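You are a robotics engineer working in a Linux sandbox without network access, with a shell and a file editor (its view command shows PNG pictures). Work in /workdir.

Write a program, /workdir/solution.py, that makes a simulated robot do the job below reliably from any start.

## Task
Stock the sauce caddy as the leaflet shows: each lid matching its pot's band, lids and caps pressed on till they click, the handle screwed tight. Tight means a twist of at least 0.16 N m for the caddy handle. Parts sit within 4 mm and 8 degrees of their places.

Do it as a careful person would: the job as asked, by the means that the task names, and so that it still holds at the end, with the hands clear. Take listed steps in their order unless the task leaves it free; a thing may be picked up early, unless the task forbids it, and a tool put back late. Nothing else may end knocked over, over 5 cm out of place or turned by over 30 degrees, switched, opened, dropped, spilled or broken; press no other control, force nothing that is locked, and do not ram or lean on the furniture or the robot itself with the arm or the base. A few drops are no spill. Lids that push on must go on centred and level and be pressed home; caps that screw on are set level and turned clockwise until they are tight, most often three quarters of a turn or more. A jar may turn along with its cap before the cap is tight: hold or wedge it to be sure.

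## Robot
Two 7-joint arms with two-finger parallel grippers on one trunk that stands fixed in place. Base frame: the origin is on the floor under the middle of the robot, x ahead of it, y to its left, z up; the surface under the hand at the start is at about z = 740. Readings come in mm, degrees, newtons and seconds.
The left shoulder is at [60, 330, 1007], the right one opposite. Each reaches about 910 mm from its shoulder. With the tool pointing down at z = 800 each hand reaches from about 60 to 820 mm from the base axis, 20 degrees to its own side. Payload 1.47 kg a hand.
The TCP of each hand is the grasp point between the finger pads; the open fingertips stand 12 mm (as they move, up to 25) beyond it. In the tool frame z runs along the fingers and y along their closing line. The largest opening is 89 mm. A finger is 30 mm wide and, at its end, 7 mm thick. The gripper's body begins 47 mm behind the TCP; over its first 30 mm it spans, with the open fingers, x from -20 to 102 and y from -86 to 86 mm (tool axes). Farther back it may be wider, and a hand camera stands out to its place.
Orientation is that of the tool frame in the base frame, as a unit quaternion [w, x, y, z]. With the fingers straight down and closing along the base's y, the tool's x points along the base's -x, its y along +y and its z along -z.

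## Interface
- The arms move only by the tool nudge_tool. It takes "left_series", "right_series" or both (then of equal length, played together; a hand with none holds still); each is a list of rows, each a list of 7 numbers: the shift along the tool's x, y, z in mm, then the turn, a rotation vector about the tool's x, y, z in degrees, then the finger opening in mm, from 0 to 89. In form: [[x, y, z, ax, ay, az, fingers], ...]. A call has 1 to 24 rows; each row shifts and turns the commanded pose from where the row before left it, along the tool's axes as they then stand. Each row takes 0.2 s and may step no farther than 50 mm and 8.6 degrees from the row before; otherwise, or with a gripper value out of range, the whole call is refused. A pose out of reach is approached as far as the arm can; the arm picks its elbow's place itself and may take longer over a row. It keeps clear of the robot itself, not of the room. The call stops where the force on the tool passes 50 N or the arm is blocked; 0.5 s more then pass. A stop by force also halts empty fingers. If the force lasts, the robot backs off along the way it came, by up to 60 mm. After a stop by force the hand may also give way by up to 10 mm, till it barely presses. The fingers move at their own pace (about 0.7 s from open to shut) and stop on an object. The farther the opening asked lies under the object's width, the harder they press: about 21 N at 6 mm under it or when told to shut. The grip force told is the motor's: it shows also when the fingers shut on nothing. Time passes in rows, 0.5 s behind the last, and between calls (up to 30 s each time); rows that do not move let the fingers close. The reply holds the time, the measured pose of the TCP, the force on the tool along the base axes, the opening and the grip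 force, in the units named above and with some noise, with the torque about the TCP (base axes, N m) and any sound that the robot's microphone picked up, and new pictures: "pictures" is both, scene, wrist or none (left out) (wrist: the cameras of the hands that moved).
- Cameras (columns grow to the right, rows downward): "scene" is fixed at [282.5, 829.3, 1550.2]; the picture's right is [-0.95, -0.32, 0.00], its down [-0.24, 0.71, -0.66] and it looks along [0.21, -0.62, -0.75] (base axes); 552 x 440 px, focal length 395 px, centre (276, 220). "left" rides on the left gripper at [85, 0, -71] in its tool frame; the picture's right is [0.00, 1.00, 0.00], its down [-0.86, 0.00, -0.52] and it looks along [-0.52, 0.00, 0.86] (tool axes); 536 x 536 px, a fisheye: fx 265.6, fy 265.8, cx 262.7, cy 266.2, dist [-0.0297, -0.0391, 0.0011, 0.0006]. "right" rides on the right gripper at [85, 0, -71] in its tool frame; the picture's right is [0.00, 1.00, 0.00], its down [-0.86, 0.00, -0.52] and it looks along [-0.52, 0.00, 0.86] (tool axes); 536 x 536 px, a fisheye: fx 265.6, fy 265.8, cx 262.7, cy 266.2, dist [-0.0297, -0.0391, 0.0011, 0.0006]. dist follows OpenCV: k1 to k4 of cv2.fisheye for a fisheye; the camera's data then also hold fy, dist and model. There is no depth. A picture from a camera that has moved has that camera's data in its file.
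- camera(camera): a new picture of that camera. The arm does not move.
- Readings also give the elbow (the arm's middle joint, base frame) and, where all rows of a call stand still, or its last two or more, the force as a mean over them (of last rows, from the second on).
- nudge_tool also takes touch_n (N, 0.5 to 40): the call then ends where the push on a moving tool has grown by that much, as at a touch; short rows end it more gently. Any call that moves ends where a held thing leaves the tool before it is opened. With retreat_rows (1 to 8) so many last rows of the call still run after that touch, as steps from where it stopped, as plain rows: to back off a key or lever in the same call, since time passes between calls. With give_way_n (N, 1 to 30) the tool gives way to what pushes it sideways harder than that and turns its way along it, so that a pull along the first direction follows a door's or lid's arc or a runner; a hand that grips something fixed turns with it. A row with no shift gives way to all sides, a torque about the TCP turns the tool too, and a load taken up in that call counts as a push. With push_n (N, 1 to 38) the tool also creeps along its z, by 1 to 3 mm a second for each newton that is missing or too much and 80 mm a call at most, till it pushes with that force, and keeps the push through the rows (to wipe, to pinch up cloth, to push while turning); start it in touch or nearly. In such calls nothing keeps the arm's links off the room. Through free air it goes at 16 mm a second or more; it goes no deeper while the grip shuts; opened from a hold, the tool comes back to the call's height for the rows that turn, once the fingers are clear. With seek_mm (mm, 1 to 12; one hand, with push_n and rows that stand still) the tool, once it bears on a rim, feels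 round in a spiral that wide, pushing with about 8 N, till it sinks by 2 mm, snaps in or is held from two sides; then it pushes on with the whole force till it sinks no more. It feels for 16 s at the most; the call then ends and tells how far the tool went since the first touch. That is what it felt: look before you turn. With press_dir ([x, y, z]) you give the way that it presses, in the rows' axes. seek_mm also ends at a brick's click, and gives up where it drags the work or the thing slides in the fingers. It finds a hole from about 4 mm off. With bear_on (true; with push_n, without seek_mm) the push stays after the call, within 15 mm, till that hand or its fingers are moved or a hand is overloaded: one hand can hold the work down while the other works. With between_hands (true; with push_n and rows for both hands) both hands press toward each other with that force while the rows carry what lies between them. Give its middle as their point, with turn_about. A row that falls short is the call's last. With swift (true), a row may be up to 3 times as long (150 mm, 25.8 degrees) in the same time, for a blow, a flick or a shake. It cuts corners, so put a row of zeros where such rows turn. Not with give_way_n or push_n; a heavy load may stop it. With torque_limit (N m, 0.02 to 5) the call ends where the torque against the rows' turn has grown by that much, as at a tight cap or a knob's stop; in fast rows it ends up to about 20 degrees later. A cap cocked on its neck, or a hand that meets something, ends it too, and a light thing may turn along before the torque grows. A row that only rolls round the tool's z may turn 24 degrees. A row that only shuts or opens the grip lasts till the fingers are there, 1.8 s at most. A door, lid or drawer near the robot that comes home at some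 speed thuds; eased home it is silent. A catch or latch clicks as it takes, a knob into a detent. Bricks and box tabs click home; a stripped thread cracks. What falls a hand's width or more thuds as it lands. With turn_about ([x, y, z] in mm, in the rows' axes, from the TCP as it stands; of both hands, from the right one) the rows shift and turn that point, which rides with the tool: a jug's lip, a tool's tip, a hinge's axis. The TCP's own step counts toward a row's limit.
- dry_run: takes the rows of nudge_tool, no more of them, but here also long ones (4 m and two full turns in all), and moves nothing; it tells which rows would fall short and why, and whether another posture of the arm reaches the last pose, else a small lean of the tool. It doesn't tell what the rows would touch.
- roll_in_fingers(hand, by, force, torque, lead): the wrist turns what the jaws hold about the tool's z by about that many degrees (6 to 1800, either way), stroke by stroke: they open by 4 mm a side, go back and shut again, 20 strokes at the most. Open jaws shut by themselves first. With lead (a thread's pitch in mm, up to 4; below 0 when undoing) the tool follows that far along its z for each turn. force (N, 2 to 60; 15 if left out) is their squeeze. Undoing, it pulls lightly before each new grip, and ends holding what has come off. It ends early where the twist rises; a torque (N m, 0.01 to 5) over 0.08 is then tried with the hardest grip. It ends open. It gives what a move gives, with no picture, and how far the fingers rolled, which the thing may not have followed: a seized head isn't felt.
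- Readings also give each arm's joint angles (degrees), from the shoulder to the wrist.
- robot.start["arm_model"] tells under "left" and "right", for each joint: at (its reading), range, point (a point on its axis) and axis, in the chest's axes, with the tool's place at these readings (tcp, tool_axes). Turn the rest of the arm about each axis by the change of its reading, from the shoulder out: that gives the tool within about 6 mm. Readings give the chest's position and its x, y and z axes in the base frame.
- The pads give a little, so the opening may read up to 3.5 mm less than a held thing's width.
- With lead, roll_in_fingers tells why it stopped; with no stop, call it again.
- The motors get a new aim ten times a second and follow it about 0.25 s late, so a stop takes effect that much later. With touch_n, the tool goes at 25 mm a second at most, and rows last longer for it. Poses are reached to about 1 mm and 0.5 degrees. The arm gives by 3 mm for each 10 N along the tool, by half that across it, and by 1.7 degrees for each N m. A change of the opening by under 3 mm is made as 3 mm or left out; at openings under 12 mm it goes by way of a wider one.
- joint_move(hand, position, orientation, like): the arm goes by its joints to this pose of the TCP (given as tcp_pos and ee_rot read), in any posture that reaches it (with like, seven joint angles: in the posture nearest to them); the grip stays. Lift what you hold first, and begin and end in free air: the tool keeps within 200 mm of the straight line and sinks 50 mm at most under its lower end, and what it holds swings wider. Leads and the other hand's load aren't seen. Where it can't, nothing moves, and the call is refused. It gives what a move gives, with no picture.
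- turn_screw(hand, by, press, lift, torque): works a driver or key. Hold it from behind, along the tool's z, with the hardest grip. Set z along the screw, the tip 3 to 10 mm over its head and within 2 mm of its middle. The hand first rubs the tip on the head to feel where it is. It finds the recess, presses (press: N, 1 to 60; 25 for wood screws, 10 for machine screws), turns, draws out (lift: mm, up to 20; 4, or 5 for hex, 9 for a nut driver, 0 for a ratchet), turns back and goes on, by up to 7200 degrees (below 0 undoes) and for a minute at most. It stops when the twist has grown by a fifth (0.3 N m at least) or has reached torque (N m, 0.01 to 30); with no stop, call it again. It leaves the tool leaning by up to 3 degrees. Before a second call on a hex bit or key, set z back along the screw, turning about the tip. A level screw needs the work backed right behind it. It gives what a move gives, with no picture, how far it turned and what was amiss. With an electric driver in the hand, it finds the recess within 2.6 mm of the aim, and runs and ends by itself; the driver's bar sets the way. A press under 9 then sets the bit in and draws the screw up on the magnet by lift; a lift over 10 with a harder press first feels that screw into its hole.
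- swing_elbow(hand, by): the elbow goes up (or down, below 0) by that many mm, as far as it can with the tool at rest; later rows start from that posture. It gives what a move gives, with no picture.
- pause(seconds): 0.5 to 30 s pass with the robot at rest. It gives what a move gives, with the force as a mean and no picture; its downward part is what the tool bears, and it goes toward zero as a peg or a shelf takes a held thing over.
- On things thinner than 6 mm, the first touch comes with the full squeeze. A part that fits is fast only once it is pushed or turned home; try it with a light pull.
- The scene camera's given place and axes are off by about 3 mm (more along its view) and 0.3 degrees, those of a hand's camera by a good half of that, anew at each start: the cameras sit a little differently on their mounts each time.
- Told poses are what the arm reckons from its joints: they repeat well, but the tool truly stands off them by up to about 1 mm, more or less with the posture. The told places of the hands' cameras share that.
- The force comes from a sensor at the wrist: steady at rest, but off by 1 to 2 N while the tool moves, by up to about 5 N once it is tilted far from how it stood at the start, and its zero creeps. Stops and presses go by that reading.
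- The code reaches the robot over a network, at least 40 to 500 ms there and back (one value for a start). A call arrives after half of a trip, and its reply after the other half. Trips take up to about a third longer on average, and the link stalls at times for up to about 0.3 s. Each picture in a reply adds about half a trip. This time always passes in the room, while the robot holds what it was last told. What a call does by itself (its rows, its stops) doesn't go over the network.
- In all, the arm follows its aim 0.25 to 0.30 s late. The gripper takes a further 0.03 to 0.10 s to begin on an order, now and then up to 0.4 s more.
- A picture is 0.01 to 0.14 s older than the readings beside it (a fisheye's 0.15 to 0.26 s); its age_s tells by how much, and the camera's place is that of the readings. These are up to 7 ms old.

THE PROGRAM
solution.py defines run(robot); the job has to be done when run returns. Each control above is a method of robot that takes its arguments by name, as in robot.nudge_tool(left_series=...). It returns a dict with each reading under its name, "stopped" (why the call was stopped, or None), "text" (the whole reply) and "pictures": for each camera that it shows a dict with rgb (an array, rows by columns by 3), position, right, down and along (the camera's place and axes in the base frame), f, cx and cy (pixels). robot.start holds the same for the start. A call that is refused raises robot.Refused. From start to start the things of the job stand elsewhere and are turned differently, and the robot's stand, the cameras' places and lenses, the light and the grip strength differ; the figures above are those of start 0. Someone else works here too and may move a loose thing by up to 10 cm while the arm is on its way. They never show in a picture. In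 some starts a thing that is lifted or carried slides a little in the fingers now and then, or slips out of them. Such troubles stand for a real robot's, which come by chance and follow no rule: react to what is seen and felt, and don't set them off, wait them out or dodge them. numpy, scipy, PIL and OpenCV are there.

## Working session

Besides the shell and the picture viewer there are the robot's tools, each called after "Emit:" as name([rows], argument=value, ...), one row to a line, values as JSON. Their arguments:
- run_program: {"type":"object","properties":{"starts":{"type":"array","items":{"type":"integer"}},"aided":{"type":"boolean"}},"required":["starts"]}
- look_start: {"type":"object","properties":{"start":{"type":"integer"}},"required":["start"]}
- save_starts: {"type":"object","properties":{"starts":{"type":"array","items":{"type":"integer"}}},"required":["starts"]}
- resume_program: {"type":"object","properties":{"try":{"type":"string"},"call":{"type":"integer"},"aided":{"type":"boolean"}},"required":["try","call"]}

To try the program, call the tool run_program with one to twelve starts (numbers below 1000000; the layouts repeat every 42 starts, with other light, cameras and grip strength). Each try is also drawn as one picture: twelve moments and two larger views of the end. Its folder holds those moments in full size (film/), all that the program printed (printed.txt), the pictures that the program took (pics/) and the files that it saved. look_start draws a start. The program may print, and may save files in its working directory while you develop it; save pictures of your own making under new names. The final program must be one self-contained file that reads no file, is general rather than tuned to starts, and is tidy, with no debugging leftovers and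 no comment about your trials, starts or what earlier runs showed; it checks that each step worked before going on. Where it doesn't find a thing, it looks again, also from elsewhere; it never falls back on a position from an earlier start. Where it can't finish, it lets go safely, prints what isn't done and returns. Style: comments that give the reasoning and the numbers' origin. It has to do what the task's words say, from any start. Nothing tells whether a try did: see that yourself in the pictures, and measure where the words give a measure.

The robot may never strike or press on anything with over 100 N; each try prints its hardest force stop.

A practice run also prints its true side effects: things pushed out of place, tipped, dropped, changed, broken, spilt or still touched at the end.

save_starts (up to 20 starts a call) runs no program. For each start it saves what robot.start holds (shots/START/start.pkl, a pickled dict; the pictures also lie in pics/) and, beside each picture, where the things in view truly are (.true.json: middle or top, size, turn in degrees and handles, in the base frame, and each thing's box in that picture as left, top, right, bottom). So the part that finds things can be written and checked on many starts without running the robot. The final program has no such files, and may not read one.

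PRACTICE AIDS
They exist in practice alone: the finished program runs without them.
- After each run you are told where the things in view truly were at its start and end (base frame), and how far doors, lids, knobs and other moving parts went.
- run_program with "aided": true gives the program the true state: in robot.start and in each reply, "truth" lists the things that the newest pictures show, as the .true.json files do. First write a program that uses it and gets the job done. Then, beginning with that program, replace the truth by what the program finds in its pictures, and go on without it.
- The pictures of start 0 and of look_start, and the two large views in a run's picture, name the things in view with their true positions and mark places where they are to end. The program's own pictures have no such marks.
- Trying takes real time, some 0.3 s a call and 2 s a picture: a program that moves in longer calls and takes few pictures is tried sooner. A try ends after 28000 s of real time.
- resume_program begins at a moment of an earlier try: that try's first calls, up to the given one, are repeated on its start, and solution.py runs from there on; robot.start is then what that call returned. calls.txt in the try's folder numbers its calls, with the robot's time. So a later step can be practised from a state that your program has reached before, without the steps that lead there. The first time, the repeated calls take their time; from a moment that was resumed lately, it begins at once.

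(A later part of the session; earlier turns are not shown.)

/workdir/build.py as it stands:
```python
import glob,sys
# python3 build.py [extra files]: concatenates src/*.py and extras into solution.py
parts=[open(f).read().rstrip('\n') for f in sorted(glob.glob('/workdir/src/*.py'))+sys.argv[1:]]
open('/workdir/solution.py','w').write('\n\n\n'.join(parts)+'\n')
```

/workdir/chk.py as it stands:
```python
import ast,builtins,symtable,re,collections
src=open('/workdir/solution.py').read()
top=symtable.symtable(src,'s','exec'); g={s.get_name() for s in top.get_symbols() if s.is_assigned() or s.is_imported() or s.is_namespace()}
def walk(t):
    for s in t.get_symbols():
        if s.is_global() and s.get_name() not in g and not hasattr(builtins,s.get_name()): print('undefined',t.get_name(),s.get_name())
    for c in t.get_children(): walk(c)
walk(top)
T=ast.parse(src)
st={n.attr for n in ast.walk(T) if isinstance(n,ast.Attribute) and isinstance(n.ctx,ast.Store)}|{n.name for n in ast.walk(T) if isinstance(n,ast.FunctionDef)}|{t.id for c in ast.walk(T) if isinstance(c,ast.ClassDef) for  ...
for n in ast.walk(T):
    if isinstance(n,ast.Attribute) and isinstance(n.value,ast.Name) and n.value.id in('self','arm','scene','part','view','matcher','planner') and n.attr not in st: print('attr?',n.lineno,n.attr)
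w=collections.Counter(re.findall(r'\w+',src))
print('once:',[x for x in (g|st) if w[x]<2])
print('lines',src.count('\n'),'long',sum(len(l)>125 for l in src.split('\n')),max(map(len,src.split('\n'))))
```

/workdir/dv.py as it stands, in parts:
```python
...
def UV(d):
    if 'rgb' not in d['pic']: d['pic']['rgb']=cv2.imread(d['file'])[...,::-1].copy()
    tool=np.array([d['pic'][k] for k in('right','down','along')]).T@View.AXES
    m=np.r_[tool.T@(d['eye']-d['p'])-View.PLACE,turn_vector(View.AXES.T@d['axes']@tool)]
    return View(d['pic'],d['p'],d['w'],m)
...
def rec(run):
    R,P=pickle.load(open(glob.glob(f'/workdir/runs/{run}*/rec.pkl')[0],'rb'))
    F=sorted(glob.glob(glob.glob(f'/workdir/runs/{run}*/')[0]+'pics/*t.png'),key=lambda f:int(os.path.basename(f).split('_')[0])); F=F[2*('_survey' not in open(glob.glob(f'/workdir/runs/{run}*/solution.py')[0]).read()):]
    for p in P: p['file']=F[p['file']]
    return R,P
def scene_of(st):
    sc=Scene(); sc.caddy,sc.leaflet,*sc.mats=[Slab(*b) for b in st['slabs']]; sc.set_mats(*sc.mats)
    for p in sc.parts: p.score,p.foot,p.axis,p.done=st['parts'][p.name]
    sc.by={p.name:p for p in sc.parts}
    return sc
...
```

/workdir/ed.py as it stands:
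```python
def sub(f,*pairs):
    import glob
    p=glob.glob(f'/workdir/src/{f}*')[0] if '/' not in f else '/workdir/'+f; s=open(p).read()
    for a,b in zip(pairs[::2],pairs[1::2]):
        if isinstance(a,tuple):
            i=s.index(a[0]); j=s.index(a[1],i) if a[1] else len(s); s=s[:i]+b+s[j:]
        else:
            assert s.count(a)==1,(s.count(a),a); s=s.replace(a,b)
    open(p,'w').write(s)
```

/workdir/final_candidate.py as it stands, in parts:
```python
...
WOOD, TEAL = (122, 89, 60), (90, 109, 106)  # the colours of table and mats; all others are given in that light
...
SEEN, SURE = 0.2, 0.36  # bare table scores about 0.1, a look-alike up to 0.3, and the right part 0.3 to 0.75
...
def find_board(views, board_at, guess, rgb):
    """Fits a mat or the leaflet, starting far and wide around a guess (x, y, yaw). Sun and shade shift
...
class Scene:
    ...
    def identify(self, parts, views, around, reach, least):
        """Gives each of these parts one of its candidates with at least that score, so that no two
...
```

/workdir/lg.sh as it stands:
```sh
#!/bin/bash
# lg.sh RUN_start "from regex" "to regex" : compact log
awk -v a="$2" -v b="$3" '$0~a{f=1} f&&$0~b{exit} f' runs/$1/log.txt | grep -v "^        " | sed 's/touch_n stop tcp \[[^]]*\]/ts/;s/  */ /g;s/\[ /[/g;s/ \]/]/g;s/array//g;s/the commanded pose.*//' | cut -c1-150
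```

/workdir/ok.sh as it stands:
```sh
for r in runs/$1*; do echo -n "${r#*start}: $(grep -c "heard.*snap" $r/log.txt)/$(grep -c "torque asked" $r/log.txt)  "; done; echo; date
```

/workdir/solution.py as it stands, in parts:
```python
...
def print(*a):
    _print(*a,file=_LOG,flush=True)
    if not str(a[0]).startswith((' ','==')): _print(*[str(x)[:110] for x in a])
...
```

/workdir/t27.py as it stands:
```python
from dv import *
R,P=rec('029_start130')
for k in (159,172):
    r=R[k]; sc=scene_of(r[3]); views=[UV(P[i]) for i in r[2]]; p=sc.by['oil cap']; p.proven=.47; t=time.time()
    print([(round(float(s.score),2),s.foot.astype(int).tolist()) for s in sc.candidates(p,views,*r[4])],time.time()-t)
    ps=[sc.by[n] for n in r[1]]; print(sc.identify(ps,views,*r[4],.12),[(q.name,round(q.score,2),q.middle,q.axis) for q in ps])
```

Emit:
run_program(starts=[8409,8411,8412,8414,8415,8417,8418], aided=false)

```text
start 8409: the program ran to its end; ended at 1843 s after 940 calls; force stops 0; side effects: none; picture: runs/033_start8409/film.png
truly, at the start (base frame, mm): sauce caddy middle [438.0, 39.0, 760.0], turned -91.0 degrees; carrot pot middle [282.0, 354.0, 773.0], turned -94.0 degrees; celery pot middle [440.0, 493.0, 771.0], turned -152.0 degrees; onion pot middle [243.0, -364.0, 773.0], turned 31.0 degrees; garlic pot middle [364.0, -186.0, 773.0], turned -91.0 degrees; tomato pot middle [435.0, 358.0, 773.0], turned 111.0 degrees; walnut pot middle [228.0, -287.0, 769.0], turned -85.0 degrees; oil cruet middle [551.0, 430.0, 797.0], turned 78.0 degrees; vinegar cruet middle [608.0, -199.0, 787.0], turned -155.0 degrees; small salt shaker middle [367.0, 442.0, 783.0], turned 53.0 degrees; small pepper shaker middle [344.0, -356.0, 783.0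], turned -12.0 degrees; orange pot lid middle [360.0, 349.0, 756.0], turned -94.0 degrees; green pot lid middle [359.0, 248.0, 756.0], turned 93.0 degrees; white pot lid middle [362.0, -266.0, 756.0], turned -91.0 degrees; yellow pot lid middle [241.0, -156.0, 753.0], turned 57.0 degrees; red pot lid middle [263.0, 442.0, 756.0], turned 118.0 degrees
truly, at the end (base frame, mm): sauce caddy middle [439.0, 39.0, 760.0], turned -91.0 degrees; carrot pot middle [370.0, 151.0, 771.0], turned -138.0 degrees; celery pot middle [369.0, 77.0, 771.0], turned 79.0 degrees; onion pot middle [368.0, 2.0, 771.0], turned 91.0 degrees; garlic pot middle [367.0, -70.0, 771.0], turned -91.0 degrees; tomato pot middle [444.0, 149.0, 771.0], turned 70.0 degrees; walnut pot middle [441.0, -71.0, 771.0], turned -54.0 degrees; oil cruet middle [516.0, 149.0, 795.0], turned 64.0 degrees; vinegar cruet middle [513.0, -72.0, 795.0], turned -125.0 degrees; small salt shaker middle [515.0, 83.0, 781.0], turned -11.0 degrees; small pepper shaker middle [513.0, -6.0, 781.0], turned 18.0 degrees; orange pot lid middle [370.0, 151.0, 792.0], turned -154.0 degrees; green pot lid middle [369.0, 77.0, 792.0], turned -180.0 degrees; white pot lid middle [368.0, 2.0, 792.0], turned -76.0 degrees; yellow pot lid middle [367.0, -70.0, 792.0], turned -48.0 degrees; red pot lid middle [444.0, 149.0, 792.0], turned 74.0 degrees
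celery lid: stopped (left hand): the held thing left the tool; the commanded pose is now the measured one
celery lid: it did not go onto its seat
salt shaker: stopped in row 4 (left hand): the held thing left the tool; the commanded pose is now the measure
The caddy is stocked.
END 940 2366.0392479896545 158.26487519

start 8411: the program ran to its end; ended at 1327 s after 716 calls; force stops 0; side effects: none; picture: runs/033_start8411/film.png
truly, at the start (base frame, mm): sauce caddy middle [591.0, 24.0, 760.0], turned 173.0 degrees; carrot pot middle [491.0, 325.0, 773.0], turned -91.0 degrees; celery pot middle [513.0, 420.0, 773.0], turned -90.0 degrees; onion pot middle [413.0, -334.0, 773.0], turned -95.0 degrees; garlic pot middle [503.0, -181.0, 773.0], turned -95.0 degrees; tomato pot middle [513.0, 260.0, 773.0], turned -90.0 degrees; walnut pot middle [419.0, -254.0, 773.0], turned -95.0 degrees; oil cruet middle [766.0, 292.0, 781.0], turned -61.0 degrees; vinegar cruet middle [689.0, -298.0, 797.0], turned 89.0 degrees; small salt shaker middle [592.0, 329.0, 783.0], turned -31.0 degrees; small pepper shaker middle [579.0, -155.0, 783.0], turned 130.0 degrees; orange pot lid middle [595.0, 450.0, 756.0], turned -97.0 degrees; green pot lid middle [404.0, 258.0, 756.0], turned -78.0 degrees; white pot lid middle [497.0, -260.0, 756.0], turned -95.0 degrees; yellow pot lid middle [415.0, -160.0, 756.0], turned 70.0 degrees; red pot lid middle [409.0, 471.0, 753.0], turned 142.0 degrees
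truly, at the end (base frame, mm): sauce caddy middle [591.0, 24.0, 760.0], turned 173.0 degrees; carrot pot middle [711.0, 81.0, 771.0], turned -62.0 degrees; celery pot middle [638.0, 90.0, 771.0], turned -132.0 degrees; onion pot middle [563.0, 100.0, 771.0], turned -35.0 degrees; garlic pot middle [490.0, 110.0, 771.0], turned -50.0 degrees; tomato pot middle [701.0, 7.0, 771.0], turned -168.0 degrees; walnut pot middle [480.0, 36.0, 771.0], turned -50.0 degrees; oil cruet middle [691.0, -65.0, 795.0], turned 62.0 degrees; vinegar cruet middle [471.0, -35.0, 795.0], turned 135.0 degrees; small salt shaker middle [626.0, -56.0, 781.0], turned -46.0 degrees; small pepper shaker middle [537.0, -44.0, 781.0], turned 145.0 degrees; orange pot lid middle [711.0, 81.0, 792.0], turned -158.0 degrees; green pot lid middle [638.0, 90.0, 792.0], turned -92.0 degrees; white pot lid middle [563.0, 100.0, 792.0], turned -49.0 degrees; yellow pot lid middle [490.0, 110.0, 792.0], turned 86.0 degrees; red pot lid middle [701.0, 7.0, 792.0], turned 21.0 degrees
tomato pot: it was moved
The caddy is stocked.
END 715 1769.3238499164581 145.906939242

start 8412: the program ran to its end; ended at 1767 s after 765 calls; force stops 0; side effects: none; picture: runs/033_start8412/film.png
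truly, at the start (base frame, mm): sauce caddy middle [572.0, 147.0, 760.0], turned -4.0 degrees; carrot pot middle [385.0, 440.0, 773.0], turned -90.0 degrees; celery pot middle [463.0, 520.0, 773.0], turned -90.0 degrees; onion pot middle [347.0, -298.0, 773.0], turned -23.0 degrees; garlic pot middle [463.0, -100.0, 773.0], turned -90.0 degrees; tomato pot middle [463.0, 360.0, 773.0], turned -90.0 degrees; walnut pot middle [449.0, -190.0, 773.0], turned 156.0 degrees; oil cruet middle [727.0, 357.0, 760.0], turned -90.0 degrees; vinegar cruet middle [696.0, -239.0, 787.0], turned 113.0 degrees; small salt shaker middle [526.0, 553.0, 783.0], turned -168.0 degrees; small pepper shaker middle [517.0, -171.0, 783.0], turned 14.0 degrees; orange pot lid middle [463.0, 440.0, 756.0], turned -90.0 degrees; green pot lid middle [348.0, 320.0, 752.0], turned 171.0 degrees; white pot lid middle [455.0, -289.0, 756.0], turned -169.0 degrees; yellow pot lid middle [385.0, -100.0, 756.0], turned -90.0 degrees; red pot lid middle [371.0, 562.0, 756.0], turned -142.0 degrees
truly, at the end (base frame, mm): sauce caddy middle [573.0, 147.0, 760.0], turned -4.0 degrees; carrot pot middle [457.0, 84.0, 771.0], turned -121.0 degrees; celery pot middle [531.0, 78.0, 771.0], turned -132.0 degrees; onion pot middle [605.0, 74.0, 771.0], turned -7.0 degrees; garlic pot middle [678.0, 69.0, 771.0], turned -45.0 degrees; tomato pot middle [463.0, 159.0, 771.0], turned -149.0 degrees; walnut pot middle [685.0, 142.0, 771.0], turned 141.0 degrees; oil cruet middle [467.0, 229.0, 795.0], turned 95.0 degrees; vinegar cruet middle [690.0, 213.0, 795.0], turned 128.0 degrees; small salt shaker middle [533.0, 225.0, 781.0], turned 132.0 degrees; small pepper shaker middle [624.0, 219.0, 781.0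], turned 30.0 degrees; orange pot lid middle [457.0, 84.0, 792.0], turned -165.0 degrees; green pot lid middle [531.0, 78.0, 792.0], turned 95.0 degrees; white pot lid middle [605.0, 74.0, 792.0], turned -154.0 degrees; yellow pot lid middle [678.0, 69.0, 792.0], turned -45.0 degrees; red pot lid middle [463.0, 159.0, 792.0], turned 178.0 degrees
garlic pot: it was moved
The caddy is stocked.
END 765 2240.1824975013733 155.621182377

start 8414: the program ran to its end; ended at 1571 s after 737 calls; force stops 0; side effects: none; picture: runs/033_start8414/film.png
truly, at the start (base frame, mm): sauce caddy middle [528.0, 30.0, 760.0], turned -90.0 degrees; carrot pot middle [385.0, 340.0, 773.0], turned -90.0 degrees; celery pot middle [463.0, 458.0, 773.0], turned 114.0 degrees; onion pot middle [383.0, -355.0, 773.0], turned -91.0 degrees; garlic pot middle [465.0, -197.0, 773.0], turned -91.0 degrees; tomato pot middle [463.0, 260.0, 773.0], turned -90.0 degrees; walnut pot middle [327.0, -289.0, 769.0], turned 5.0 degrees; oil cruet middle [689.0, 332.0, 787.0], turned 124.0 degrees; vinegar cruet middle [743.0, -343.0, 760.0], turned 91.0 degrees; small salt shaker middle [534.0, 347.0, 783.0], turned -103.0 degrees; small pepper shaker middle [526.0, -237.0, 783.0], turned -97.0 degrees; orange pot lid middle [463.0, 340.0, 756.0], turned -90.0 degrees; green pot lid middle [357.0, 206.0, 752.0], turned 127.0 degrees; white pot lid middle [463.0, -277.0, 756.0], turned -91.0 degrees; yellow pot lid middle [350.0, -168.0, 754.0], turned -59.0 degrees; red pot lid middle [372.0, 469.0, 755.0], turned -174.0 degrees
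truly, at the end (base frame, mm): sauce caddy middle [529.0, 30.0, 760.0], turned -90.0 degrees; carrot pot middle [458.0, 141.0, 771.0], turned -135.0 degrees; celery pot middle [458.0, 67.0, 771.0], turned 55.0 degrees; onion pot middle [458.0, -7.0, 771.0], turned -32.0 degrees; garlic pot middle [458.0, -81.0, 771.0], turned -91.0 degrees; tomato pot middle [532.0, 142.0, 771.0], turned -75.0 degrees; walnut pot middle [533.0, -80.0, 771.0], turned 35.0 degrees; oil cruet middle [604.0, 142.0, 795.0], turned 109.0 degrees; vinegar cruet middle [604.0, -80.0, 795.0], turned 175.0 degrees; small salt shaker middle [603.0, 76.0, 781.0], turned -118.0 degrees; small pepper shaker middle [604.0, -14.0, 781.0], turned -67.0 degrees; orange pot lid middle [458.0, 141.0, 792.0], turned -135.0 degrees; green pot lid middle [458.0, 67.0, 792.0], turned -174.0 degrees; white pot lid middle [458.0, -7.0, 792.0], turned -77.0 degrees; yellow pot lid middle [458.0, -81.0, 792.0], turned -162.0 degrees; red pot lid middle [532.0, 142.0, 792.0], turned 81.0 degrees
The caddy is stocked.
END 737 2003.2422800064087 158.113087801

start 8415: the program ran to its end; ended at 1799 s after 753 calls; force stops 0; side effects: none; picture: runs/033_start8415/film.png
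truly, at the start (base frame, mm): sauce caddy middle [531.0, 40.0, 760.0], turned -92.0 degrees; carrot pot middle [360.0, 350.0, 773.0], turned 179.0 degrees; celery pot middle [463.0, 479.0, 769.0], turned -174.0 degrees; onion pot middle [384.0, -399.0, 773.0], turned -109.0 degrees; garlic pot middle [545.0, -202.0, 773.0], turned 148.0 degrees; tomato pot middle [459.0, 236.0, 773.0], turned -2.0 degrees; walnut pot middle [349.0, -281.0, 773.0], turned 140.0 degrees; oil cruet middle [653.0, 383.0, 797.0], turned 156.0 degrees; vinegar cruet middle [724.0, -470.0, 760.0], turned 87.0 degrees; small salt shaker middle [550.0, 255.0, 783.0], turned -173.0 degrees; small pepper shaker middle [464.0, -290.0, 783.0], turned -133.0 degrees; orange pot lid middle [468.0, 337.0, 756.0], turned -89.0 degrees; green pot lid middle [347.0, 218.0, 752.0], turned -120.0 degrees; white pot lid middle [544.0, -411.0, 754.0], turned -169.0 degrees; yellow pot lid middle [433.0, -180.0, 756.0], turned 29.0 degrees; red pot lid middle [385.0, 460.0, 756.0], turned -14.0 degrees
truly, at the end (base frame, mm): sauce caddy middle [532.0, 40.0, 760.0], turned -92.0 degrees; carrot pot middle [466.0, 154.0, 771.0], turned 134.0 degrees; celery pot middle [463.0, 79.0, 771.0], turned 52.0 degrees; onion pot middle [460.0, 5.0, 771.0], turned 32.0 degrees; garlic pot middle [457.0, -69.0, 771.0], turned 176.0 degrees; tomato pot middle [540.0, 151.0, 771.0], turned -17.0 degrees; walnut pot middle [531.0, -70.0, 771.0], turned 169.0 degrees; oil cruet middle [612.0, 147.0, 795.0], turned 142.0 degrees; vinegar cruet middle [603.0, -74.0, 795.0], turned 75.0 degrees; small salt shaker middle [609.0, 82.0, 781.0], turned 173.0 degrees; small pepper shaker middle [605.0, -7.0, 781.0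], turned -138.0 degrees; orange pot lid middle [466.0, 154.0, 792.0], turned -104.0 degrees; green pot lid middle [463.0, 79.0, 792.0], turned 165.0 degrees; white pot lid middle [460.0, 5.0, 792.0], turned -33.0 degrees; yellow pot lid middle [457.0, -69.0, 792.0], turned 38.0 degrees; red pot lid middle [540.0, 151.0, 792.0], turned -28.0 degrees
onion pot: stopped in row 4 (right hand): the held thing left the tool; the commanded pose is now the measured
handle: stopped in row 3 (right hand): the held thing left the tool; the commanded pose is now the measured on
The caddy is stocked.
END 753 2261.035015821457 153.957554921

start 8417: the program ran to its end; ended at 1759 s after 822 calls; force stops 0; side effects: none; picture: runs/033_start8417/film.png
truly, at the start (base frame, mm): sauce caddy middle [537.0, 156.0, 760.0], turned 3.0 degrees; carrot pot middle [366.0, 440.0, 773.0], turned -93.0 degrees; celery pot middle [460.0, 557.0, 773.0], turned -88.0 degrees; onion pot middle [544.0, -321.0, 769.0], turned 58.0 degrees; garlic pot middle [463.0, -88.0, 773.0], turned 124.0 degrees; tomato pot middle [516.0, 426.0, 773.0], turned -95.0 degrees; walnut pot middle [327.0, -196.0, 769.0], turned 167.0 degrees; oil cruet middle [616.0, 441.0, 797.0], turned -155.0 degrees; vinegar cruet middle [694.0, -194.0, 787.0], turned 153.0 degrees; small salt shaker middle [522.0, 358.0, 783.0], turned 44.0 degrees; small pepper shaker middle [465.0, -269.0, 783.0], turned -35.0 degrees; orange pot lid middle [444.0, 436.0, 756.0], turned -93.0 degrees; green pot lid middle [428.0, 354.0, 756.0], turned -45.0 degrees; white pot lid middle [463.0, -180.0, 756.0], turned -90.0 degrees; yellow pot lid middle [345.0, -70.0, 753.0], turned 26.0 degrees; red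 pot lid middle [349.0, 540.0, 756.0], turned -170.0 degrees
truly, at the end (base frame, mm): sauce caddy middle [538.0, 156.0, 760.0], turned 3.0 degrees; carrot pot middle [431.0, 80.0, 771.0], turned 97.0 degrees; celery pot middle [505.0, 84.0, 771.0], turned -133.0 degrees; onion pot middle [578.0, 86.0, 771.0], turned -167.0 degrees; garlic pot middle [653.0, 91.0, 771.0], turned 154.0 degrees; tomato pot middle [427.0, 153.0, 771.0], turned 73.0 degrees; walnut pot middle [649.0, 164.0, 771.0], turned 123.0 degrees; oil cruet middle [423.0, 224.0, 795.0], turned 145.0 degrees; vinegar cruet middle [645.0, 236.0, 795.0], turned -161.0 degrees; small salt shaker middle [488.0, 228.0, 781.0], turned 14.0 degrees; small pepper shaker middle [578.0, 233.0, 781.0], turned 26.0 degrees; orange pot lid middle [431.0, 80.0, 792.0], turned -153.0 degrees; green pot lid middle [505.0, 84.0, 792.0], turned -75.0 degrees; white pot lid middle [578.0, 86.0, 792.0], turned -77.0 degrees; yellow pot lid middle [653.0, 91.0, 792.0], turned 41.0 degrees; red pot lid middle [427.0, 153.0, 792.0], turned 145.0 degrees
carrot pot: stopped (left hand): the held thing left the tool; the commanded pose is now the measured one
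tomato pot: it was moved
The caddy is stocked.
END 822 2260.6369960308075 175.479889188

start 8418: the program ran to its end; ended at 1546 s after 742 calls; force stops 0; side effects: none; picture: runs/033_start8418/film.png
truly, at the start (base frame, mm): sauce caddy middle [399.0, -36.0, 760.0], turned 179.0 degrees; carrot pot middle [244.0, 299.0, 773.0], turned 19.0 degrees; celery pot middle [406.0, 392.0, 773.0], turned 177.0 degrees; onion pot middle [261.0, -434.0, 773.0], turned 128.0 degrees; garlic pot middle [376.0, -227.0, 773.0], turned -60.0 degrees; tomato pot middle [344.0, 123.0, 764.0], turned -5.0 degrees; walnut pot middle [285.0, -330.0, 773.0], turned -90.0 degrees; oil cruet middle [531.0, 273.0, 797.0], turned -113.0 degrees; vinegar cruet middle [605.0, -372.0, 787.0], turned -173.0 degrees; small salt shaker middle [443.0, 331.0, 783.0], turned -91.0 degrees; small pepper shaker middle [436.0, -431.0, 783.0], turned -174.0 degrees; orange pot lid middle [362.0, 311.0, 756.0], turned -135.0 degrees; green pot lid middle [243.0, 171.0, 752.0], turned -57.0 degrees; white pot lid middle [356.0, -321.0, 756.0], turned 88.0 degrees; yellow pot lid middle [271.0, -237.0, 756.0], turned 46.0 degrees; red pot lid middle [268.0, 405.0, 756.0], turned 49.0 degrees
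truly, at the end (base frame, mm): sauce caddy middle [400.0, -37.0, 760.0], turned 179.0 degrees; carrot pot middle [513.0, 31.0, 771.0], turned 3.0 degrees; celery pot middle [440.0, 34.0, 771.0], turned 146.0 degrees; onion pot middle [365.0, 35.0, 771.0], turned -170.0 degrees; garlic pot middle [291.0, 37.0, 771.0], turned -46.0 degrees; tomato pot middle [512.0, -42.0, 771.0], turned -169.0 degrees; walnut pot middle [289.0, -36.0, 771.0], turned -30.0 degrees; oil cruet middle [509.0, -115.0, 795.0], turned -126.0 degrees; vinegar cruet middle [288.0, -108.0, 795.0], turned -99.0 degrees; small salt shaker middle [443.0, -113.0, 781.0], turned -121.0 degrees; small pepper shaker middle [353.0, -110.0, 781.0], turned -115.0 degrees; orange pot lid middle [513.0, 31.0, 792.0], turned -150.0 degrees; green pot lid middle [440.0, 34.0, 792.0], turned 32.0 degrees; white pot lid middle [365.0, 35.0, 792.0], turned 166.0 degrees; yellow pot lid middle [291.0, 37.0, 792.0], turned 110.0 degrees; red pot lid middle [512.0, -42.0, 792.0], turned -12.0 degrees
onion lid: it was moved
handle: stopped in row 5 (right hand): the held thing left the tool; the commanded pose is now the measured on
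The caddy is stocked.
END 742 2005.466092824936 145.943944251
```

```bash
cd /workdir && ./ok.sh 033
```

```text
8409: 8/1  8411: 8/1  8412: 8/1  8414: 8/1  8415: 8/1  8417: 8/1  8418: 8/1  
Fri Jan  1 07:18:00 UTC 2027
```

Emit:
run_program(starts=[42020,42021,42022,42024,42025,42028,42029], aided=false)

```text
start 42020: the program ran to its end; ended at 1618 s after 742 calls; force stops 0; side effects: none; picture: runs/034_start42020/film.png
truly, at the start (base frame, mm): sauce caddy middle [393.0, 39.0, 760.0], turned -98.0 degrees; carrot pot middle [476.0, 464.0, 773.0], turned 91.0 degrees; celery pot middle [404.0, 481.0, 769.0], turned 51.0 degrees; onion pot middle [321.0, -421.0, 769.0], turned 27.0 degrees; garlic pot middle [413.0, -200.0, 773.0], turned -90.0 degrees; tomato pot middle [297.0, 249.0, 773.0], turned 99.0 degrees; walnut pot middle [496.0, -250.0, 773.0], turned -125.0 degrees; oil cruet middle [694.0, 261.0, 760.0], turned 88.0 degrees; vinegar cruet middle [653.0, -393.0, 787.0], turned -16.0 degrees; small salt shaker middle [472.0, 410.0, 783.0], turned 89.0 degrees; small pepper shaker middle [475.0, -360.0, 783.0], turned -150.0 degrees; orange pot lid middle [412.0, 264.0, 756.0], turned -110.0 degrees; green pot lid middle [315.0, 365.0, 756.0], turned -137.0 degrees; white pot lid middle [318.0, -282.0, 756.0], turned 106.0 degrees; yellow pot lid middle [317.0, -176.0, 756.0], turned -132.0 degrees; red pot lid middle [285.0, 471.0, 751.0], turned 25.0 degrees
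truly, at the end (base frame, mm): sauce caddy middle [393.0, 40.0, 760.0], turned -98.0 degrees; carrot pot middle [339.0, 159.0, 771.0], turned 121.0 degrees; celery pot middle [329.0, 86.0, 771.0], turned -83.0 degrees; onion pot middle [319.0, 12.0, 771.0], turned -178.0 degrees; garlic pot middle [308.0, -61.0, 771.0], turned -45.0 degrees; tomato pot middle [412.0, 150.0, 771.0], turned 87.0 degrees; walnut pot middle [382.0, -70.0, 771.0], turned -110.0 degrees; oil cruet middle [483.0, 140.0, 795.0], turned -168.0 degrees; vinegar cruet middle [454.0, -80.0, 795.0], turned 16.0 degrees; small salt shaker middle [473.0, 74.0, 781.0], turned 29.0 degrees; small pepper shaker middle [462.0, -15.0, 781.0], turned -105.0 degrees; orange pot lid middle [339.0, 159.0, 792.0], turned -125.0 degrees; green pot lid middle [329.0, 86.0, 792.0], turned -167.0 degrees; white pot lid middle [319.0, 12.0, 792.0], turned 166.0 degrees; yellow pot lid middle [308.0, -61.0, 792.0], turned -102.0 degrees; red pot lid middle [412.0, 150.0, 792.0], turned -139.0 degrees
The caddy is stocked.
END 741 2100.6718423366547 139.739577152

start 42021: the program ran to its end; ended at 1389 s after 705 calls; force stops 0; side effects: none; picture: runs/034_start42021/film.png
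truly, at the start (base frame, mm): sauce caddy middle [532.0, 38.0, 760.0], turned -177.0 degrees; carrot pot middle [398.0, 391.0, 773.0], turned 18.0 degrees; celery pot middle [500.0, 560.0, 764.0], turned -3.0 degrees; onion pot middle [435.0, -310.0, 773.0], turned -90.0 degrees; garlic pot middle [598.0, -348.0, 773.0], turned -22.0 degrees; tomato pot middle [581.0, 402.0, 773.0], turned -49.0 degrees; walnut pot middle [435.0, -230.0, 773.0], turned -90.0 degrees; oil cruet middle [753.0, 329.0, 787.0], turned 112.0 degrees; vinegar cruet middle [706.0, -345.0, 797.0], turned -5.0 degrees; small salt shaker middle [584.0, 548.0, 756.0], turned -179.0 degrees; small pepper shaker middle [593.0, -270.0, 783.0], turned -90.0 degrees; orange pot lid middle [497.0, 388.0, 756.0], turned -91.0 degrees; green pot lid middle [422.0, 282.0, 756.0], turned -171.0 degrees; white pot lid middle [513.0, -230.0, 756.0], turned -90.0 degrees; yellow pot lid middle [409.0, -140.0, 756.0], turned 107.0 degrees; red pot lid middle [393.0, 521.0, 752.0], turned 178.0 degrees
truly, at the end (base frame, mm): sauce caddy middle [532.0, 38.0, 760.0], turned -177.0 degrees; carrot pot middle [640.0, 114.0, 771.0], turned -12.0 degrees; celery pot middle [567.0, 111.0, 771.0], turned -102.0 degrees; onion pot middle [492.0, 107.0, 771.0], turned -60.0 degrees; garlic pot middle [418.0, 104.0, 771.0], turned 53.0 degrees; tomato pot middle [644.0, 40.0, 771.0], turned -64.0 degrees; walnut pot middle [423.0, 31.0, 771.0], turned -76.0 degrees; oil cruet middle [648.0, -32.0, 795.0], turned 52.0 degrees; vinegar cruet middle [426.0, -42.0, 795.0], turned 26.0 degrees; small salt shaker middle [581.0, -35.0, 781.0], turned -129.0 degrees; small pepper shaker middle [491.0, -39.0, 781.0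], turned -60.0 degrees; orange pot lid middle [640.0, 114.0, 792.0], turned -106.0 degrees; green pot lid middle [567.0, 111.0, 792.0], turned 173.0 degrees; white pot lid middle [492.0, 107.0, 792.0], turned 0.0 degrees; yellow pot lid middle [418.0, 104.0, 792.0], turned 107.0 degrees; red pot lid middle [644.0, 40.0, 792.0], turned 42.0 degrees
The caddy is stocked.
END 705 1851.0943508148193 124.340320229

start 42022: the program ran to its end; ended at 1718 s after 858 calls; force stops 0; side effects: none; picture: runs/034_start42022/film.png
truly, at the start (base frame, mm): sauce caddy middle [646.0, 25.0, 760.0], turned -89.0 degrees; carrot pot middle [496.0, 346.0, 773.0], turned -92.0 degrees; celery pot middle [609.0, 451.0, 773.0], turned -157.0 degrees; onion pot middle [451.0, -378.0, 773.0], turned 126.0 degrees; garlic pot middle [554.0, -209.0, 773.0], turned -89.0 degrees; tomato pot middle [571.0, 263.0, 773.0], turned -92.0 degrees; walnut pot middle [477.0, -290.0, 773.0], turned -89.0 degrees; oil cruet middle [852.0, 492.0, 760.0], turned -67.0 degrees; vinegar cruet middle [720.0, -169.0, 797.0], turned 110.0 degrees; small salt shaker middle [650.0, 349.0, 783.0], turned 34.0 degrees; small pepper shaker middle [636.0, -328.0, 783.0], turned -89.0 degrees; orange pot lid middle [575.0, 329.0, 756.0], turned -1.0 degrees; green pot lid middle [493.0, 266.0, 756.0], turned -92.0 degrees; white pot lid middle [640.0, -246.0, 756.0], turned 35.0 degrees; yellow pot lid middle [468.0, -194.0, 756.0], turned -11.0 degrees; red pot lid middle [519.0, 429.0, 756.0], turned -5.0 degrees
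truly, at the end (base frame, mm): sauce caddy middle [646.0, 25.0, 760.0], turned -89.0 degrees; carrot pot middle [574.0, 134.0, 771.0], turned -93.0 degrees; celery pot middle [575.0, 59.0, 771.0], turned 158.0 degrees; onion pot middle [576.0, -14.0, 771.0], turned -174.0 degrees; garlic pot middle [578.0, -88.0, 771.0], turned -44.0 degrees; tomato pot middle [648.0, 135.0, 771.0], turned -107.0 degrees; walnut pot middle [652.0, -86.0, 771.0], turned -74.0 degrees; oil cruet middle [719.0, 136.0, 795.0], turned -93.0 degrees; vinegar cruet middle [723.0, -84.0, 795.0], turned 110.0 degrees; small salt shaker middle [721.0, 71.0, 781.0], turned 34.0 degrees; small pepper shaker middle [722.0, -19.0, 781.0], turned -60.0 degrees; orange pot lid middle [574.0, 134.0, 792.0], turned -30.0 degrees; green pot lid middle [575.0, 59.0, 792.0], turned -122.0 degrees; white pot lid middle [576.0, -14.0, 792.0], turned 110.0 degrees; yellow pot lid middle [578.0, -88.0, 792.0], turned 19.0 degrees; red pot lid middle [648.0, 135.0, 792.0], turned -36.0 degrees
vinegar cap: the fingers did not close on it
The caddy is stocked.
END 857 2240.2574379444122 191.340886562

start 42024: the program ran to its end; ended at 1326 s after 688 calls; force stops 0; side effects: none; picture: runs/034_start42024/film.png
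truly, at the start (base frame, mm): sauce caddy middle [402.0, 17.0, 760.0], turned -10.0 degrees; carrot pot middle [264.0, 323.0, 773.0], turned -70.0 degrees; celery pot middle [450.0, 369.0, 773.0], turned 47.0 degrees; onion pot middle [285.0, -360.0, 773.0], turned -90.0 degrees; garlic pot middle [363.0, -200.0, 773.0], turned -90.0 degrees; tomato pot middle [363.0, 260.0, 773.0], turned -90.0 degrees; walnut pot middle [285.0, -280.0, 773.0], turned -90.0 degrees; oil cruet middle [604.0, 450.0, 787.0], turned 168.0 degrees; vinegar cruet middle [461.0, -262.0, 797.0], turned -93.0 degrees; small salt shaker middle [450.0, 289.0, 783.0], turned -85.0 degrees; small pepper shaker middle [441.0, -391.0, 783.0], turned -119.0 degrees; orange pot lid middle [363.0, 340.0, 756.0], turned -90.0 degrees; green pot lid middle [265.0, 219.0, 754.0], turned 125.0 degrees; white pot lid middle [363.0, -280.0, 756.0], turned -90.0 degrees; yellow pot lid middle [241.0, -200.0, 756.0], turned -33.0 degrees; red pot lid middle [263.0, 458.0, 754.0], turned 15.0 degrees
truly, at the end (base frame, mm): sauce caddy middle [402.0, 17.0, 760.0], turned -10.0 degrees; carrot pot middle [281.0, -34.0, 771.0], turned -100.0 degrees; celery pot middle [354.0, -46.0, 771.0], turned 15.0 degrees; onion pot middle [427.0, -59.0, 771.0], turned -45.0 degrees; garlic pot middle [500.0, -72.0, 771.0], turned -75.0 degrees; tomato pot middle [293.0, 40.0, 771.0], turned -136.0 degrees; walnut pot middle [512.0, 1.0, 771.0], turned -60.0 degrees; oil cruet middle [307.0, 110.0, 795.0], turned 124.0 degrees; vinegar cruet middle [526.0, 72.0, 795.0], turned -33.0 degrees; small salt shaker middle [372.0, 99.0, 781.0], turned -85.0 degrees; small pepper shaker middle [460.0, 84.0, 781.0],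 turned -43.0 degrees; orange pot lid middle [281.0, -34.0, 792.0], turned -135.0 degrees; green pot lid middle [354.0, -46.0, 792.0], turned -174.0 degrees; white pot lid middle [427.0, -59.0, 792.0], turned -105.0 degrees; yellow pot lid middle [500.0, -72.0, 792.0], turned -1.0 degrees; red pot lid middle [293.0, 40.0, 792.0], turned -150.0 degrees
celery pot: it was moved
The caddy is stocked.
END 688 1800.882513999939 119.002756985

start 42025: the program ran to its end; ended at 1450 s after 740 calls; force stops 0; side effects: none; picture: runs/034_start42025/film.png
truly, at the start (base frame, mm): sauce caddy middle [488.0, 104.0, 760.0], turned -15.0 degrees; carrot pot middle [436.0, 323.0, 773.0], turned -109.0 degrees; celery pot middle [463.0, 520.0, 773.0], turned -90.0 degrees; onion pot middle [330.0, -318.0, 768.0], turned 37.0 degrees; garlic pot middle [549.0, -303.0, 773.0], turned 20.0 degrees; tomato pot middle [532.0, 349.0, 773.0], turned -81.0 degrees; walnut pot middle [329.0, -185.0, 769.0], turned -64.0 degrees; oil cruet middle [645.0, 362.0, 797.0], turned 92.0 degrees; vinegar cruet middle [731.0, -202.0, 760.0], turned -89.0 degrees; small salt shaker middle [347.0, 440.0, 783.0], turned 132.0 degrees; small pepper shaker middle [543.0, -220.0, 783.0], turned -90.0 degrees; orange pot lid middle [463.0, 440.0, 756.0], turned -90.0 degrees; green pot lid middle [348.0, 318.0, 752.0], turned 6.0 degrees; white pot lid middle [463.0, -180.0, 756.0], turned -90.0 degrees; yellow pot lid middle [385.0, -100.0, 756.0], turned -90.0 degrees; red pot lid middle [349.0, 530.0, 756.0], turned -29.0 degrees
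truly, at the end (base frame, mm): sauce caddy middle [488.0, 104.0, 760.0], turned -15.0 degrees; carrot pot middle [363.0, 64.0, 771.0], turned -169.0 degrees; celery pot middle [434.0, 45.0, 771.0], turned -135.0 degrees; onion pot middle [506.0, 25.0, 771.0], turned 20.0 degrees; garlic pot middle [578.0, 6.0, 771.0], turned 19.0 degrees; tomato pot middle [383.0, 135.0, 771.0], turned -111.0 degrees; walnut pot middle [597.0, 78.0, 771.0], turned -33.0 degrees; oil cruet middle [401.0, 205.0, 795.0], turned 2.0 degrees; vinegar cruet middle [616.0, 148.0, 795.0], turned 151.0 degrees; small salt shaker middle [465.0, 188.0, 781.0], turned 118.0 degrees; small pepper shaker middle [552.0, 165.0, 781.0], turned -45.0 degrees; orange pot lid middle [363.0, 64.0, 792.0], turned -165.0 degrees; green pot lid middle [434.0, 45.0, 792.0], turned -68.0 degrees; white pot lid middle [506.0, 25.0, 792.0], turned -75.0 degrees; yellow pot lid middle [578.0, 6.0, 792.0], turned -105.0 degrees; red pot lid middle [383.0, 135.0, 792.0], turned -74.0 degrees
The caddy is stocked.
END 740 1924.7383184432983 152.305366141

start 42028: the program ran to its end; ended at 1487 s after 763 calls; force stops 0; side effects: none; picture: runs/034_start42028/film.png
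truly, at the start (base frame, mm): sauce caddy middle [388.0, -16.0, 760.0], turned -4.0 degrees; carrot pot middle [280.0, 293.0, 773.0], turned -92.0 degrees; celery pot middle [379.0, 387.0, 773.0], turned -108.0 degrees; onion pot middle [268.0, -444.0, 773.0], turned -14.0 degrees; garlic pot middle [474.0, -187.0, 768.0], turned -128.0 degrees; tomato pot middle [351.0, 153.0, 770.0], turned 105.0 degrees; walnut pot middle [271.0, -361.0, 773.0], turned -45.0 degrees; oil cruet middle [550.0, 320.0, 797.0], turned -88.0 degrees; vinegar cruet middle [489.0, -533.0, 760.0], turned 178.0 degrees; small salt shaker middle [447.0, 406.0, 783.0], turned -44.0 degrees; small pepper shaker middle [396.0, -247.0, 783.0], turned 166.0 degrees; orange pot lid middle [437.0, 270.0, 756.0], turned 160.0 degrees; green pot lid middle [252.0, 181.0, 755.0], turned -159.0 degrees; white pot lid middle [363.0, -330.0, 756.0], turned -90.0 degrees; yellow pot lid middle [285.0, -224.0, 756.0], turned -156.0 degrees; red pot lid middle [275.0, 422.0, 755.0], turned -126.0 degrees
truly, at the end (base frame, mm): sauce caddy middle [388.0, -16.0, 760.0], turned -4.0 degrees; carrot pot middle [272.0, -78.0, 771.0], turned -121.0 degrees; celery pot middle [347.0, -83.0, 771.0], turned -169.0 degrees; onion pot middle [421.0, -89.0, 771.0], turned 31.0 degrees; garlic pot middle [495.0, -94.0, 771.0], turned -82.0 degrees; tomato pot middle [278.0, -5.0, 771.0], turned 132.0 degrees; walnut pot middle [500.0, -20.0, 771.0], turned 15.0 degrees; oil cruet middle [284.0, 67.0, 795.0], turned -147.0 degrees; vinegar cruet middle [505.0, 52.0, 795.0], turned 72.0 degrees; small salt shaker middle [350.0, 62.0, 781.0], turned -75.0 degrees; small pepper shaker middle [439.0, 57.0, 781.0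], turned -179.0 degrees; orange pot lid middle [272.0, -78.0, 792.0], turned 115.0 degrees; green pot lid middle [347.0, -83.0, 792.0], turned -98.0 degrees; white pot lid middle [421.0, -89.0, 792.0], turned -75.0 degrees; yellow pot lid middle [495.0, -94.0, 792.0], turned -144.0 degrees; red pot lid middle [278.0, -5.0, 792.0], turned 85.0 degrees
The caddy is stocked.
END 763 1998.6408276557922 153.085250568

start 42029: the program ran to its end; ended at 1438 s after 668 calls; force stops 0; side effects: none; picture: runs/034_start42029/film.png
truly, at the start (base frame, mm): sauce caddy middle [478.0, 80.0, 760.0], turned -90.0 degrees; carrot pot middle [335.0, 390.0, 773.0], turned -90.0 degrees; celery pot middle [413.0, 470.0, 773.0], turned -90.0 degrees; onion pot middle [310.0, -347.0, 773.0], turned -126.0 degrees; garlic pot middle [416.0, -138.0, 773.0], turned -167.0 degrees; tomato pot middle [413.0, 310.0, 773.0], turned -90.0 degrees; walnut pot middle [331.0, -223.0, 773.0], turned -91.0 degrees; oil cruet middle [592.0, 272.0, 797.0], turned 63.0 degrees; vinegar cruet middle [648.0, -340.0, 787.0], turned -158.0 degrees; small salt shaker middle [494.0, 467.0, 783.0], turned -63.0 degrees; small pepper shaker middle [489.0, -264.0, 783.0], turned -91.0 degrees; orange pot lid middle [413.0, 390.0, 756.0], turned -90.0 degrees; green pot lid middle [307.0, 296.0, 756.0], turned -150.0 degrees; white pot lid middle [415.0, -249.0, 756.0], turned -79.0 degrees; yellow pot lid middle [322.0, -93.0, 755.0], turned -175.0 degrees; red pot lid middle [318.0, 522.0, 754.0], turned 155.0 degrees
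truly, at the end (base frame, mm): sauce caddy middle [478.0, 80.0, 760.0], turned -90.0 degrees; carrot pot middle [408.0, 191.0, 771.0], turned -104.0 degrees; celery pot middle [408.0, 117.0, 771.0], turned -135.0 degrees; onion pot middle [408.0, 44.0, 771.0], turned -66.0 degrees; garlic pot middle [408.0, -32.0, 771.0], turned -152.0 degrees; tomato pot middle [482.0, 191.0, 771.0], turned -90.0 degrees; walnut pot middle [482.0, -30.0, 771.0], turned -60.0 degrees; oil cruet middle [554.0, 191.0, 795.0], turned 19.0 degrees; vinegar cruet middle [554.0, -31.0, 795.0], turned -111.0 degrees; small salt shaker middle [554.0, 125.0, 781.0], turned -93.0 degrees; small pepper shaker middle [554.0, 36.0, 781.0], turned -61.0 degrees; orange pot lid middle [408.0, 191.0, 792.0], turned -105.0 degrees; green pot lid middle [408.0, 117.0, 792.0], turned -150.0 degrees; white pot lid middle [408.0, 44.0, 792.0], turned -64.0 degrees; yellow pot lid middle [408.0, -32.0, 792.0], turned 156.0 degrees; red pot lid middle [482.0, 191.0, 792.0], turned 49.0 degrees
The caddy is stocked.
END 668 1896.4876930713654 120.763109229
```

```bash
cd /workdir; ./ok.sh 034
```

```text
42020: 8/1  42021: 8/1  42022: 8/1  42024: 8/1  42025: 8/1  42028: 8/1  42029: 8/1  
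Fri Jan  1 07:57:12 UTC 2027
```

```bash
cd /workdir; ./lg.sh 034_start42022 "== vinegar cap" "== handle" | grep -v "foot None" | cut -c1-140 | head -30; sed -n 1,40p src/10_shapes.py | grep -n "#\|^[A-Z]"; sed -n 1,30p src/20_view.py
```

```text
== vinegar cap call 651 t 1618 cpu 133
 refit[163] vinegar cap True 0.31->0.32 foot [627.9 -143.5 748.8] tilt 43 moved 2.2
 NOHOP[165]
 hop right slant -36 w 27 foot [0.8 0. 39.] lean 24->36 to (([540.1, -208.7, 750.]), ([0., 0., 1.]))
 glance[166] True [-0.1 0.2 0.] 
vinegar cap: the fingers did not close on it
== vinegar cap call 667 t 1677 cpu 149
 FINDCADDY [-0.7 0.5 0.] 0.37297294154413024
 refit[168] vinegar cap True 0.32->0.33 foot [648.6 -149.2 754.7] tilt 95 moved 14.5
 hop right slant 144 w 27 foot [-4.6 0. 20.9] lean 49->54 to (([546.4, -215. , 763.3]), ([-0.7, 0.7, 0.]))
 glance[170] True [-0. 0.5 -0.] 
 picked [-5.6 0. 21.2] 143.8 w 26.8
 grip[171] d [0.4 0. 0.4] da [0.1 -0. -0.1] 
 ts foot [546.2 -214.8 764.6] F [0.2 0.1 0.7] T [-4. 1. 2.] w 26.8
 refit[172] vinegar cap True 0.33->0.47 foot [545. -215.9 763.6] tilt 91 moved 1.8
 hop left slant -36 w 27 foot [5.9 0. 35.3] lean 55->36 to (([496. , 266.4, 750.]), ([0., 0., 1.]))
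 glance[174] True [1. -0.3 -0.] 
 picked [5.1 0. 35.5] -35.9 w 26.8
 grip[175] d [-0.8 0. -1.] da [-0. -0. 0.] 
 ts foot [496.8 266.7 750.8] F [0.3 -0.2 0.2] T [3. 8. -1.] w 26.8
 refit[176] vinegar cap True 0.47->0.51 foot [497.3 266.6 750.] tilt 0 moved 1.0
 hop right slant 12 w 27 foot [-4.3 0. 30.3] lean 12->12 to None
 glance[178] True [-0.1 0.3 0.] 
 picked [-4.3 0. 30.3] 11.8 w 26.8
 grip[179] d [0. 0.1 -0.1] da [-0. -0. -0.] 
 aim[180] [723.3 -83.7 831.5] d [-0.7 -0.4 0.] 
 grip[181] d [0.1 0.1 0.] da [-0. -0. -0.] 
 aim[182] [722.6 -84. 831.5] d [-0.6 -0.3 0.] 
 ts foot [723.2 -83.9 832.3] F [-0.5 0.3 0.4] T [-6. -8. -1.] w 26.8
 glance[183] True [0.4 -0.2 0.] 
1:# ---------------------------------------------------------------- the parts
3:TABLE, MAT, PLATE, HOLE_FLOOR, STUD_TOP = 740.0, 750.0, 764.0, 748.0, 780.0  # heights of the surfaces, by touch
4:CLEAR = -1  # a skin whose colour tells nothing: glass, mirror steel, or the background
6:# For each edge point: its pose's index, its place, the edge's direction, a direction across the edge,
7:# the mm of edge that it stands for, and the skins behind and ahead of it in that direction.
8:Edges = namedtuple("Edges", "pose points along over length behind ahead")
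39:        self.wall = self.nodes[rising[0]:rising[-1] + 2]  # the outline without its hollows
# ---------------------------------------------------------------- pictures

WOOD, TEAL = (122, 89, 60), (90, 109, 106)  # the colours of table and mats; all others are given in that light
PAPER = (190, 178, 168)


def tip_depth(opening):
    """How far the fingertips stand beyond the TCP: they swing on links 55 mm long."""
    return np.sqrt(55.0 ** 2 - (opening / 2 - 9) ** 2) - 29.9


def finger_boxes(opening):
    """The fingers as boxes (low corner, high corner) in the tool frame: pad, rib, joint and link."""
    tip, boxes = tip_depth(opening), []
    for half_width, thickness, begin, end in ((15, 7, 0, 42), (10, 14, 14, 45), (18, 22, 42, 62), (18, 42, 52, 75)):
        for inner in (opening / 2, -opening / 2 - thickness):
            boxes.append(((-half_width, inner, tip - end), (half_width, inner + thickness, tip - begin)))
    return boxes


def box_points(low, high, spacing):
    """Points on the faces of a box."""
    ticks = [np.linspace(a, b, int(np.ceil((b - a) / spacing)) + 1) for a, b in zip(low, high)]
    grid = np.stack(np.meshgrid(*ticks), -1).reshape(-1, 3)
    return grid[np.any(np.isclose(grid, low) | np.isclose(grid, high), 1)]


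def pack(image):
    """Values within +-8 as 16-bit numbers, since some dozens of views are kept at a time."""
    return np.round(np.clip(image, -8, 8) * 4000).astype(np.int16)
```

```bash
cd /workdir && python3 - <<'E'
from ed import sub
sub('40','if len(grid) > 1 else []:','if views and len(grid) > 1 else []:','        total, weights = 0, 1e-3\n','        total, weights = np.zeros((len(poses), len(rim))), 1e-3\n')
sub('70',' 0.8 * SURE) if views else lost',' 0.8 * SURE)')
E
python3 build.py; python3 chk.py; python3 t27.py | grep -v "^\[(" | cut -c1-120; python3 - <<'E'
from dv import *
print(find_board([],mat_at,(400,300,0),TEAL))
R,P=rec('029_start130'); r=R[172]; sc=scene_of(r[3]); print([p.name for p in sc.identify([sc.by['oil cap']],[],*r[4],.12)])
v=[UV(P[i]) for i in r[2]]; print(find_board(v,mat_at,(520,380,0),TEAL).middle,sc.mats[0].middle)
E
grep -n -i "start [0-9]\|trial\|debug\|pickle\|open(\|truth\|TODO" solution.py; grep -n "print(" solution.py; cp solution.py final_candidate.py; md5sum solution.py
```

```text
once: []
lines 1716 long 0 120
[] [('oil cap', np.float64(0.36), array([814.06, 270.94, 749.88]), array([ 0.06,  0.05, -1.  ]))]
[] [('oil cap', np.float64(0.4), array([814.91, 270.64, 751.27]), array([ 0.15, -0.11, -0.98])), ('vinegar cap', np.floa
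None
['oil cap']
[552.82 390.43 745.  ] [552.69 390.02 745.  ]
719:        trials = []
723:            trials.append((total.max(), *(low + cell * np.array(np.unravel_index(total.argmax(), total.shape))), yaw))
724:        _, x, y, yaw = max(trials)
1318:                print(f"A view was left out: {trouble}")
1686:            print(f"{part.name}: {trouble}")
1709:                    print(f"{part.name}: {trouble}")
1712:        print(trouble)
1716:    print("Not done: " + ", ".join(left) if left else "The caddy is stocked.")
6662ccff3897fd59792087337c35c0b8  solution.py
```

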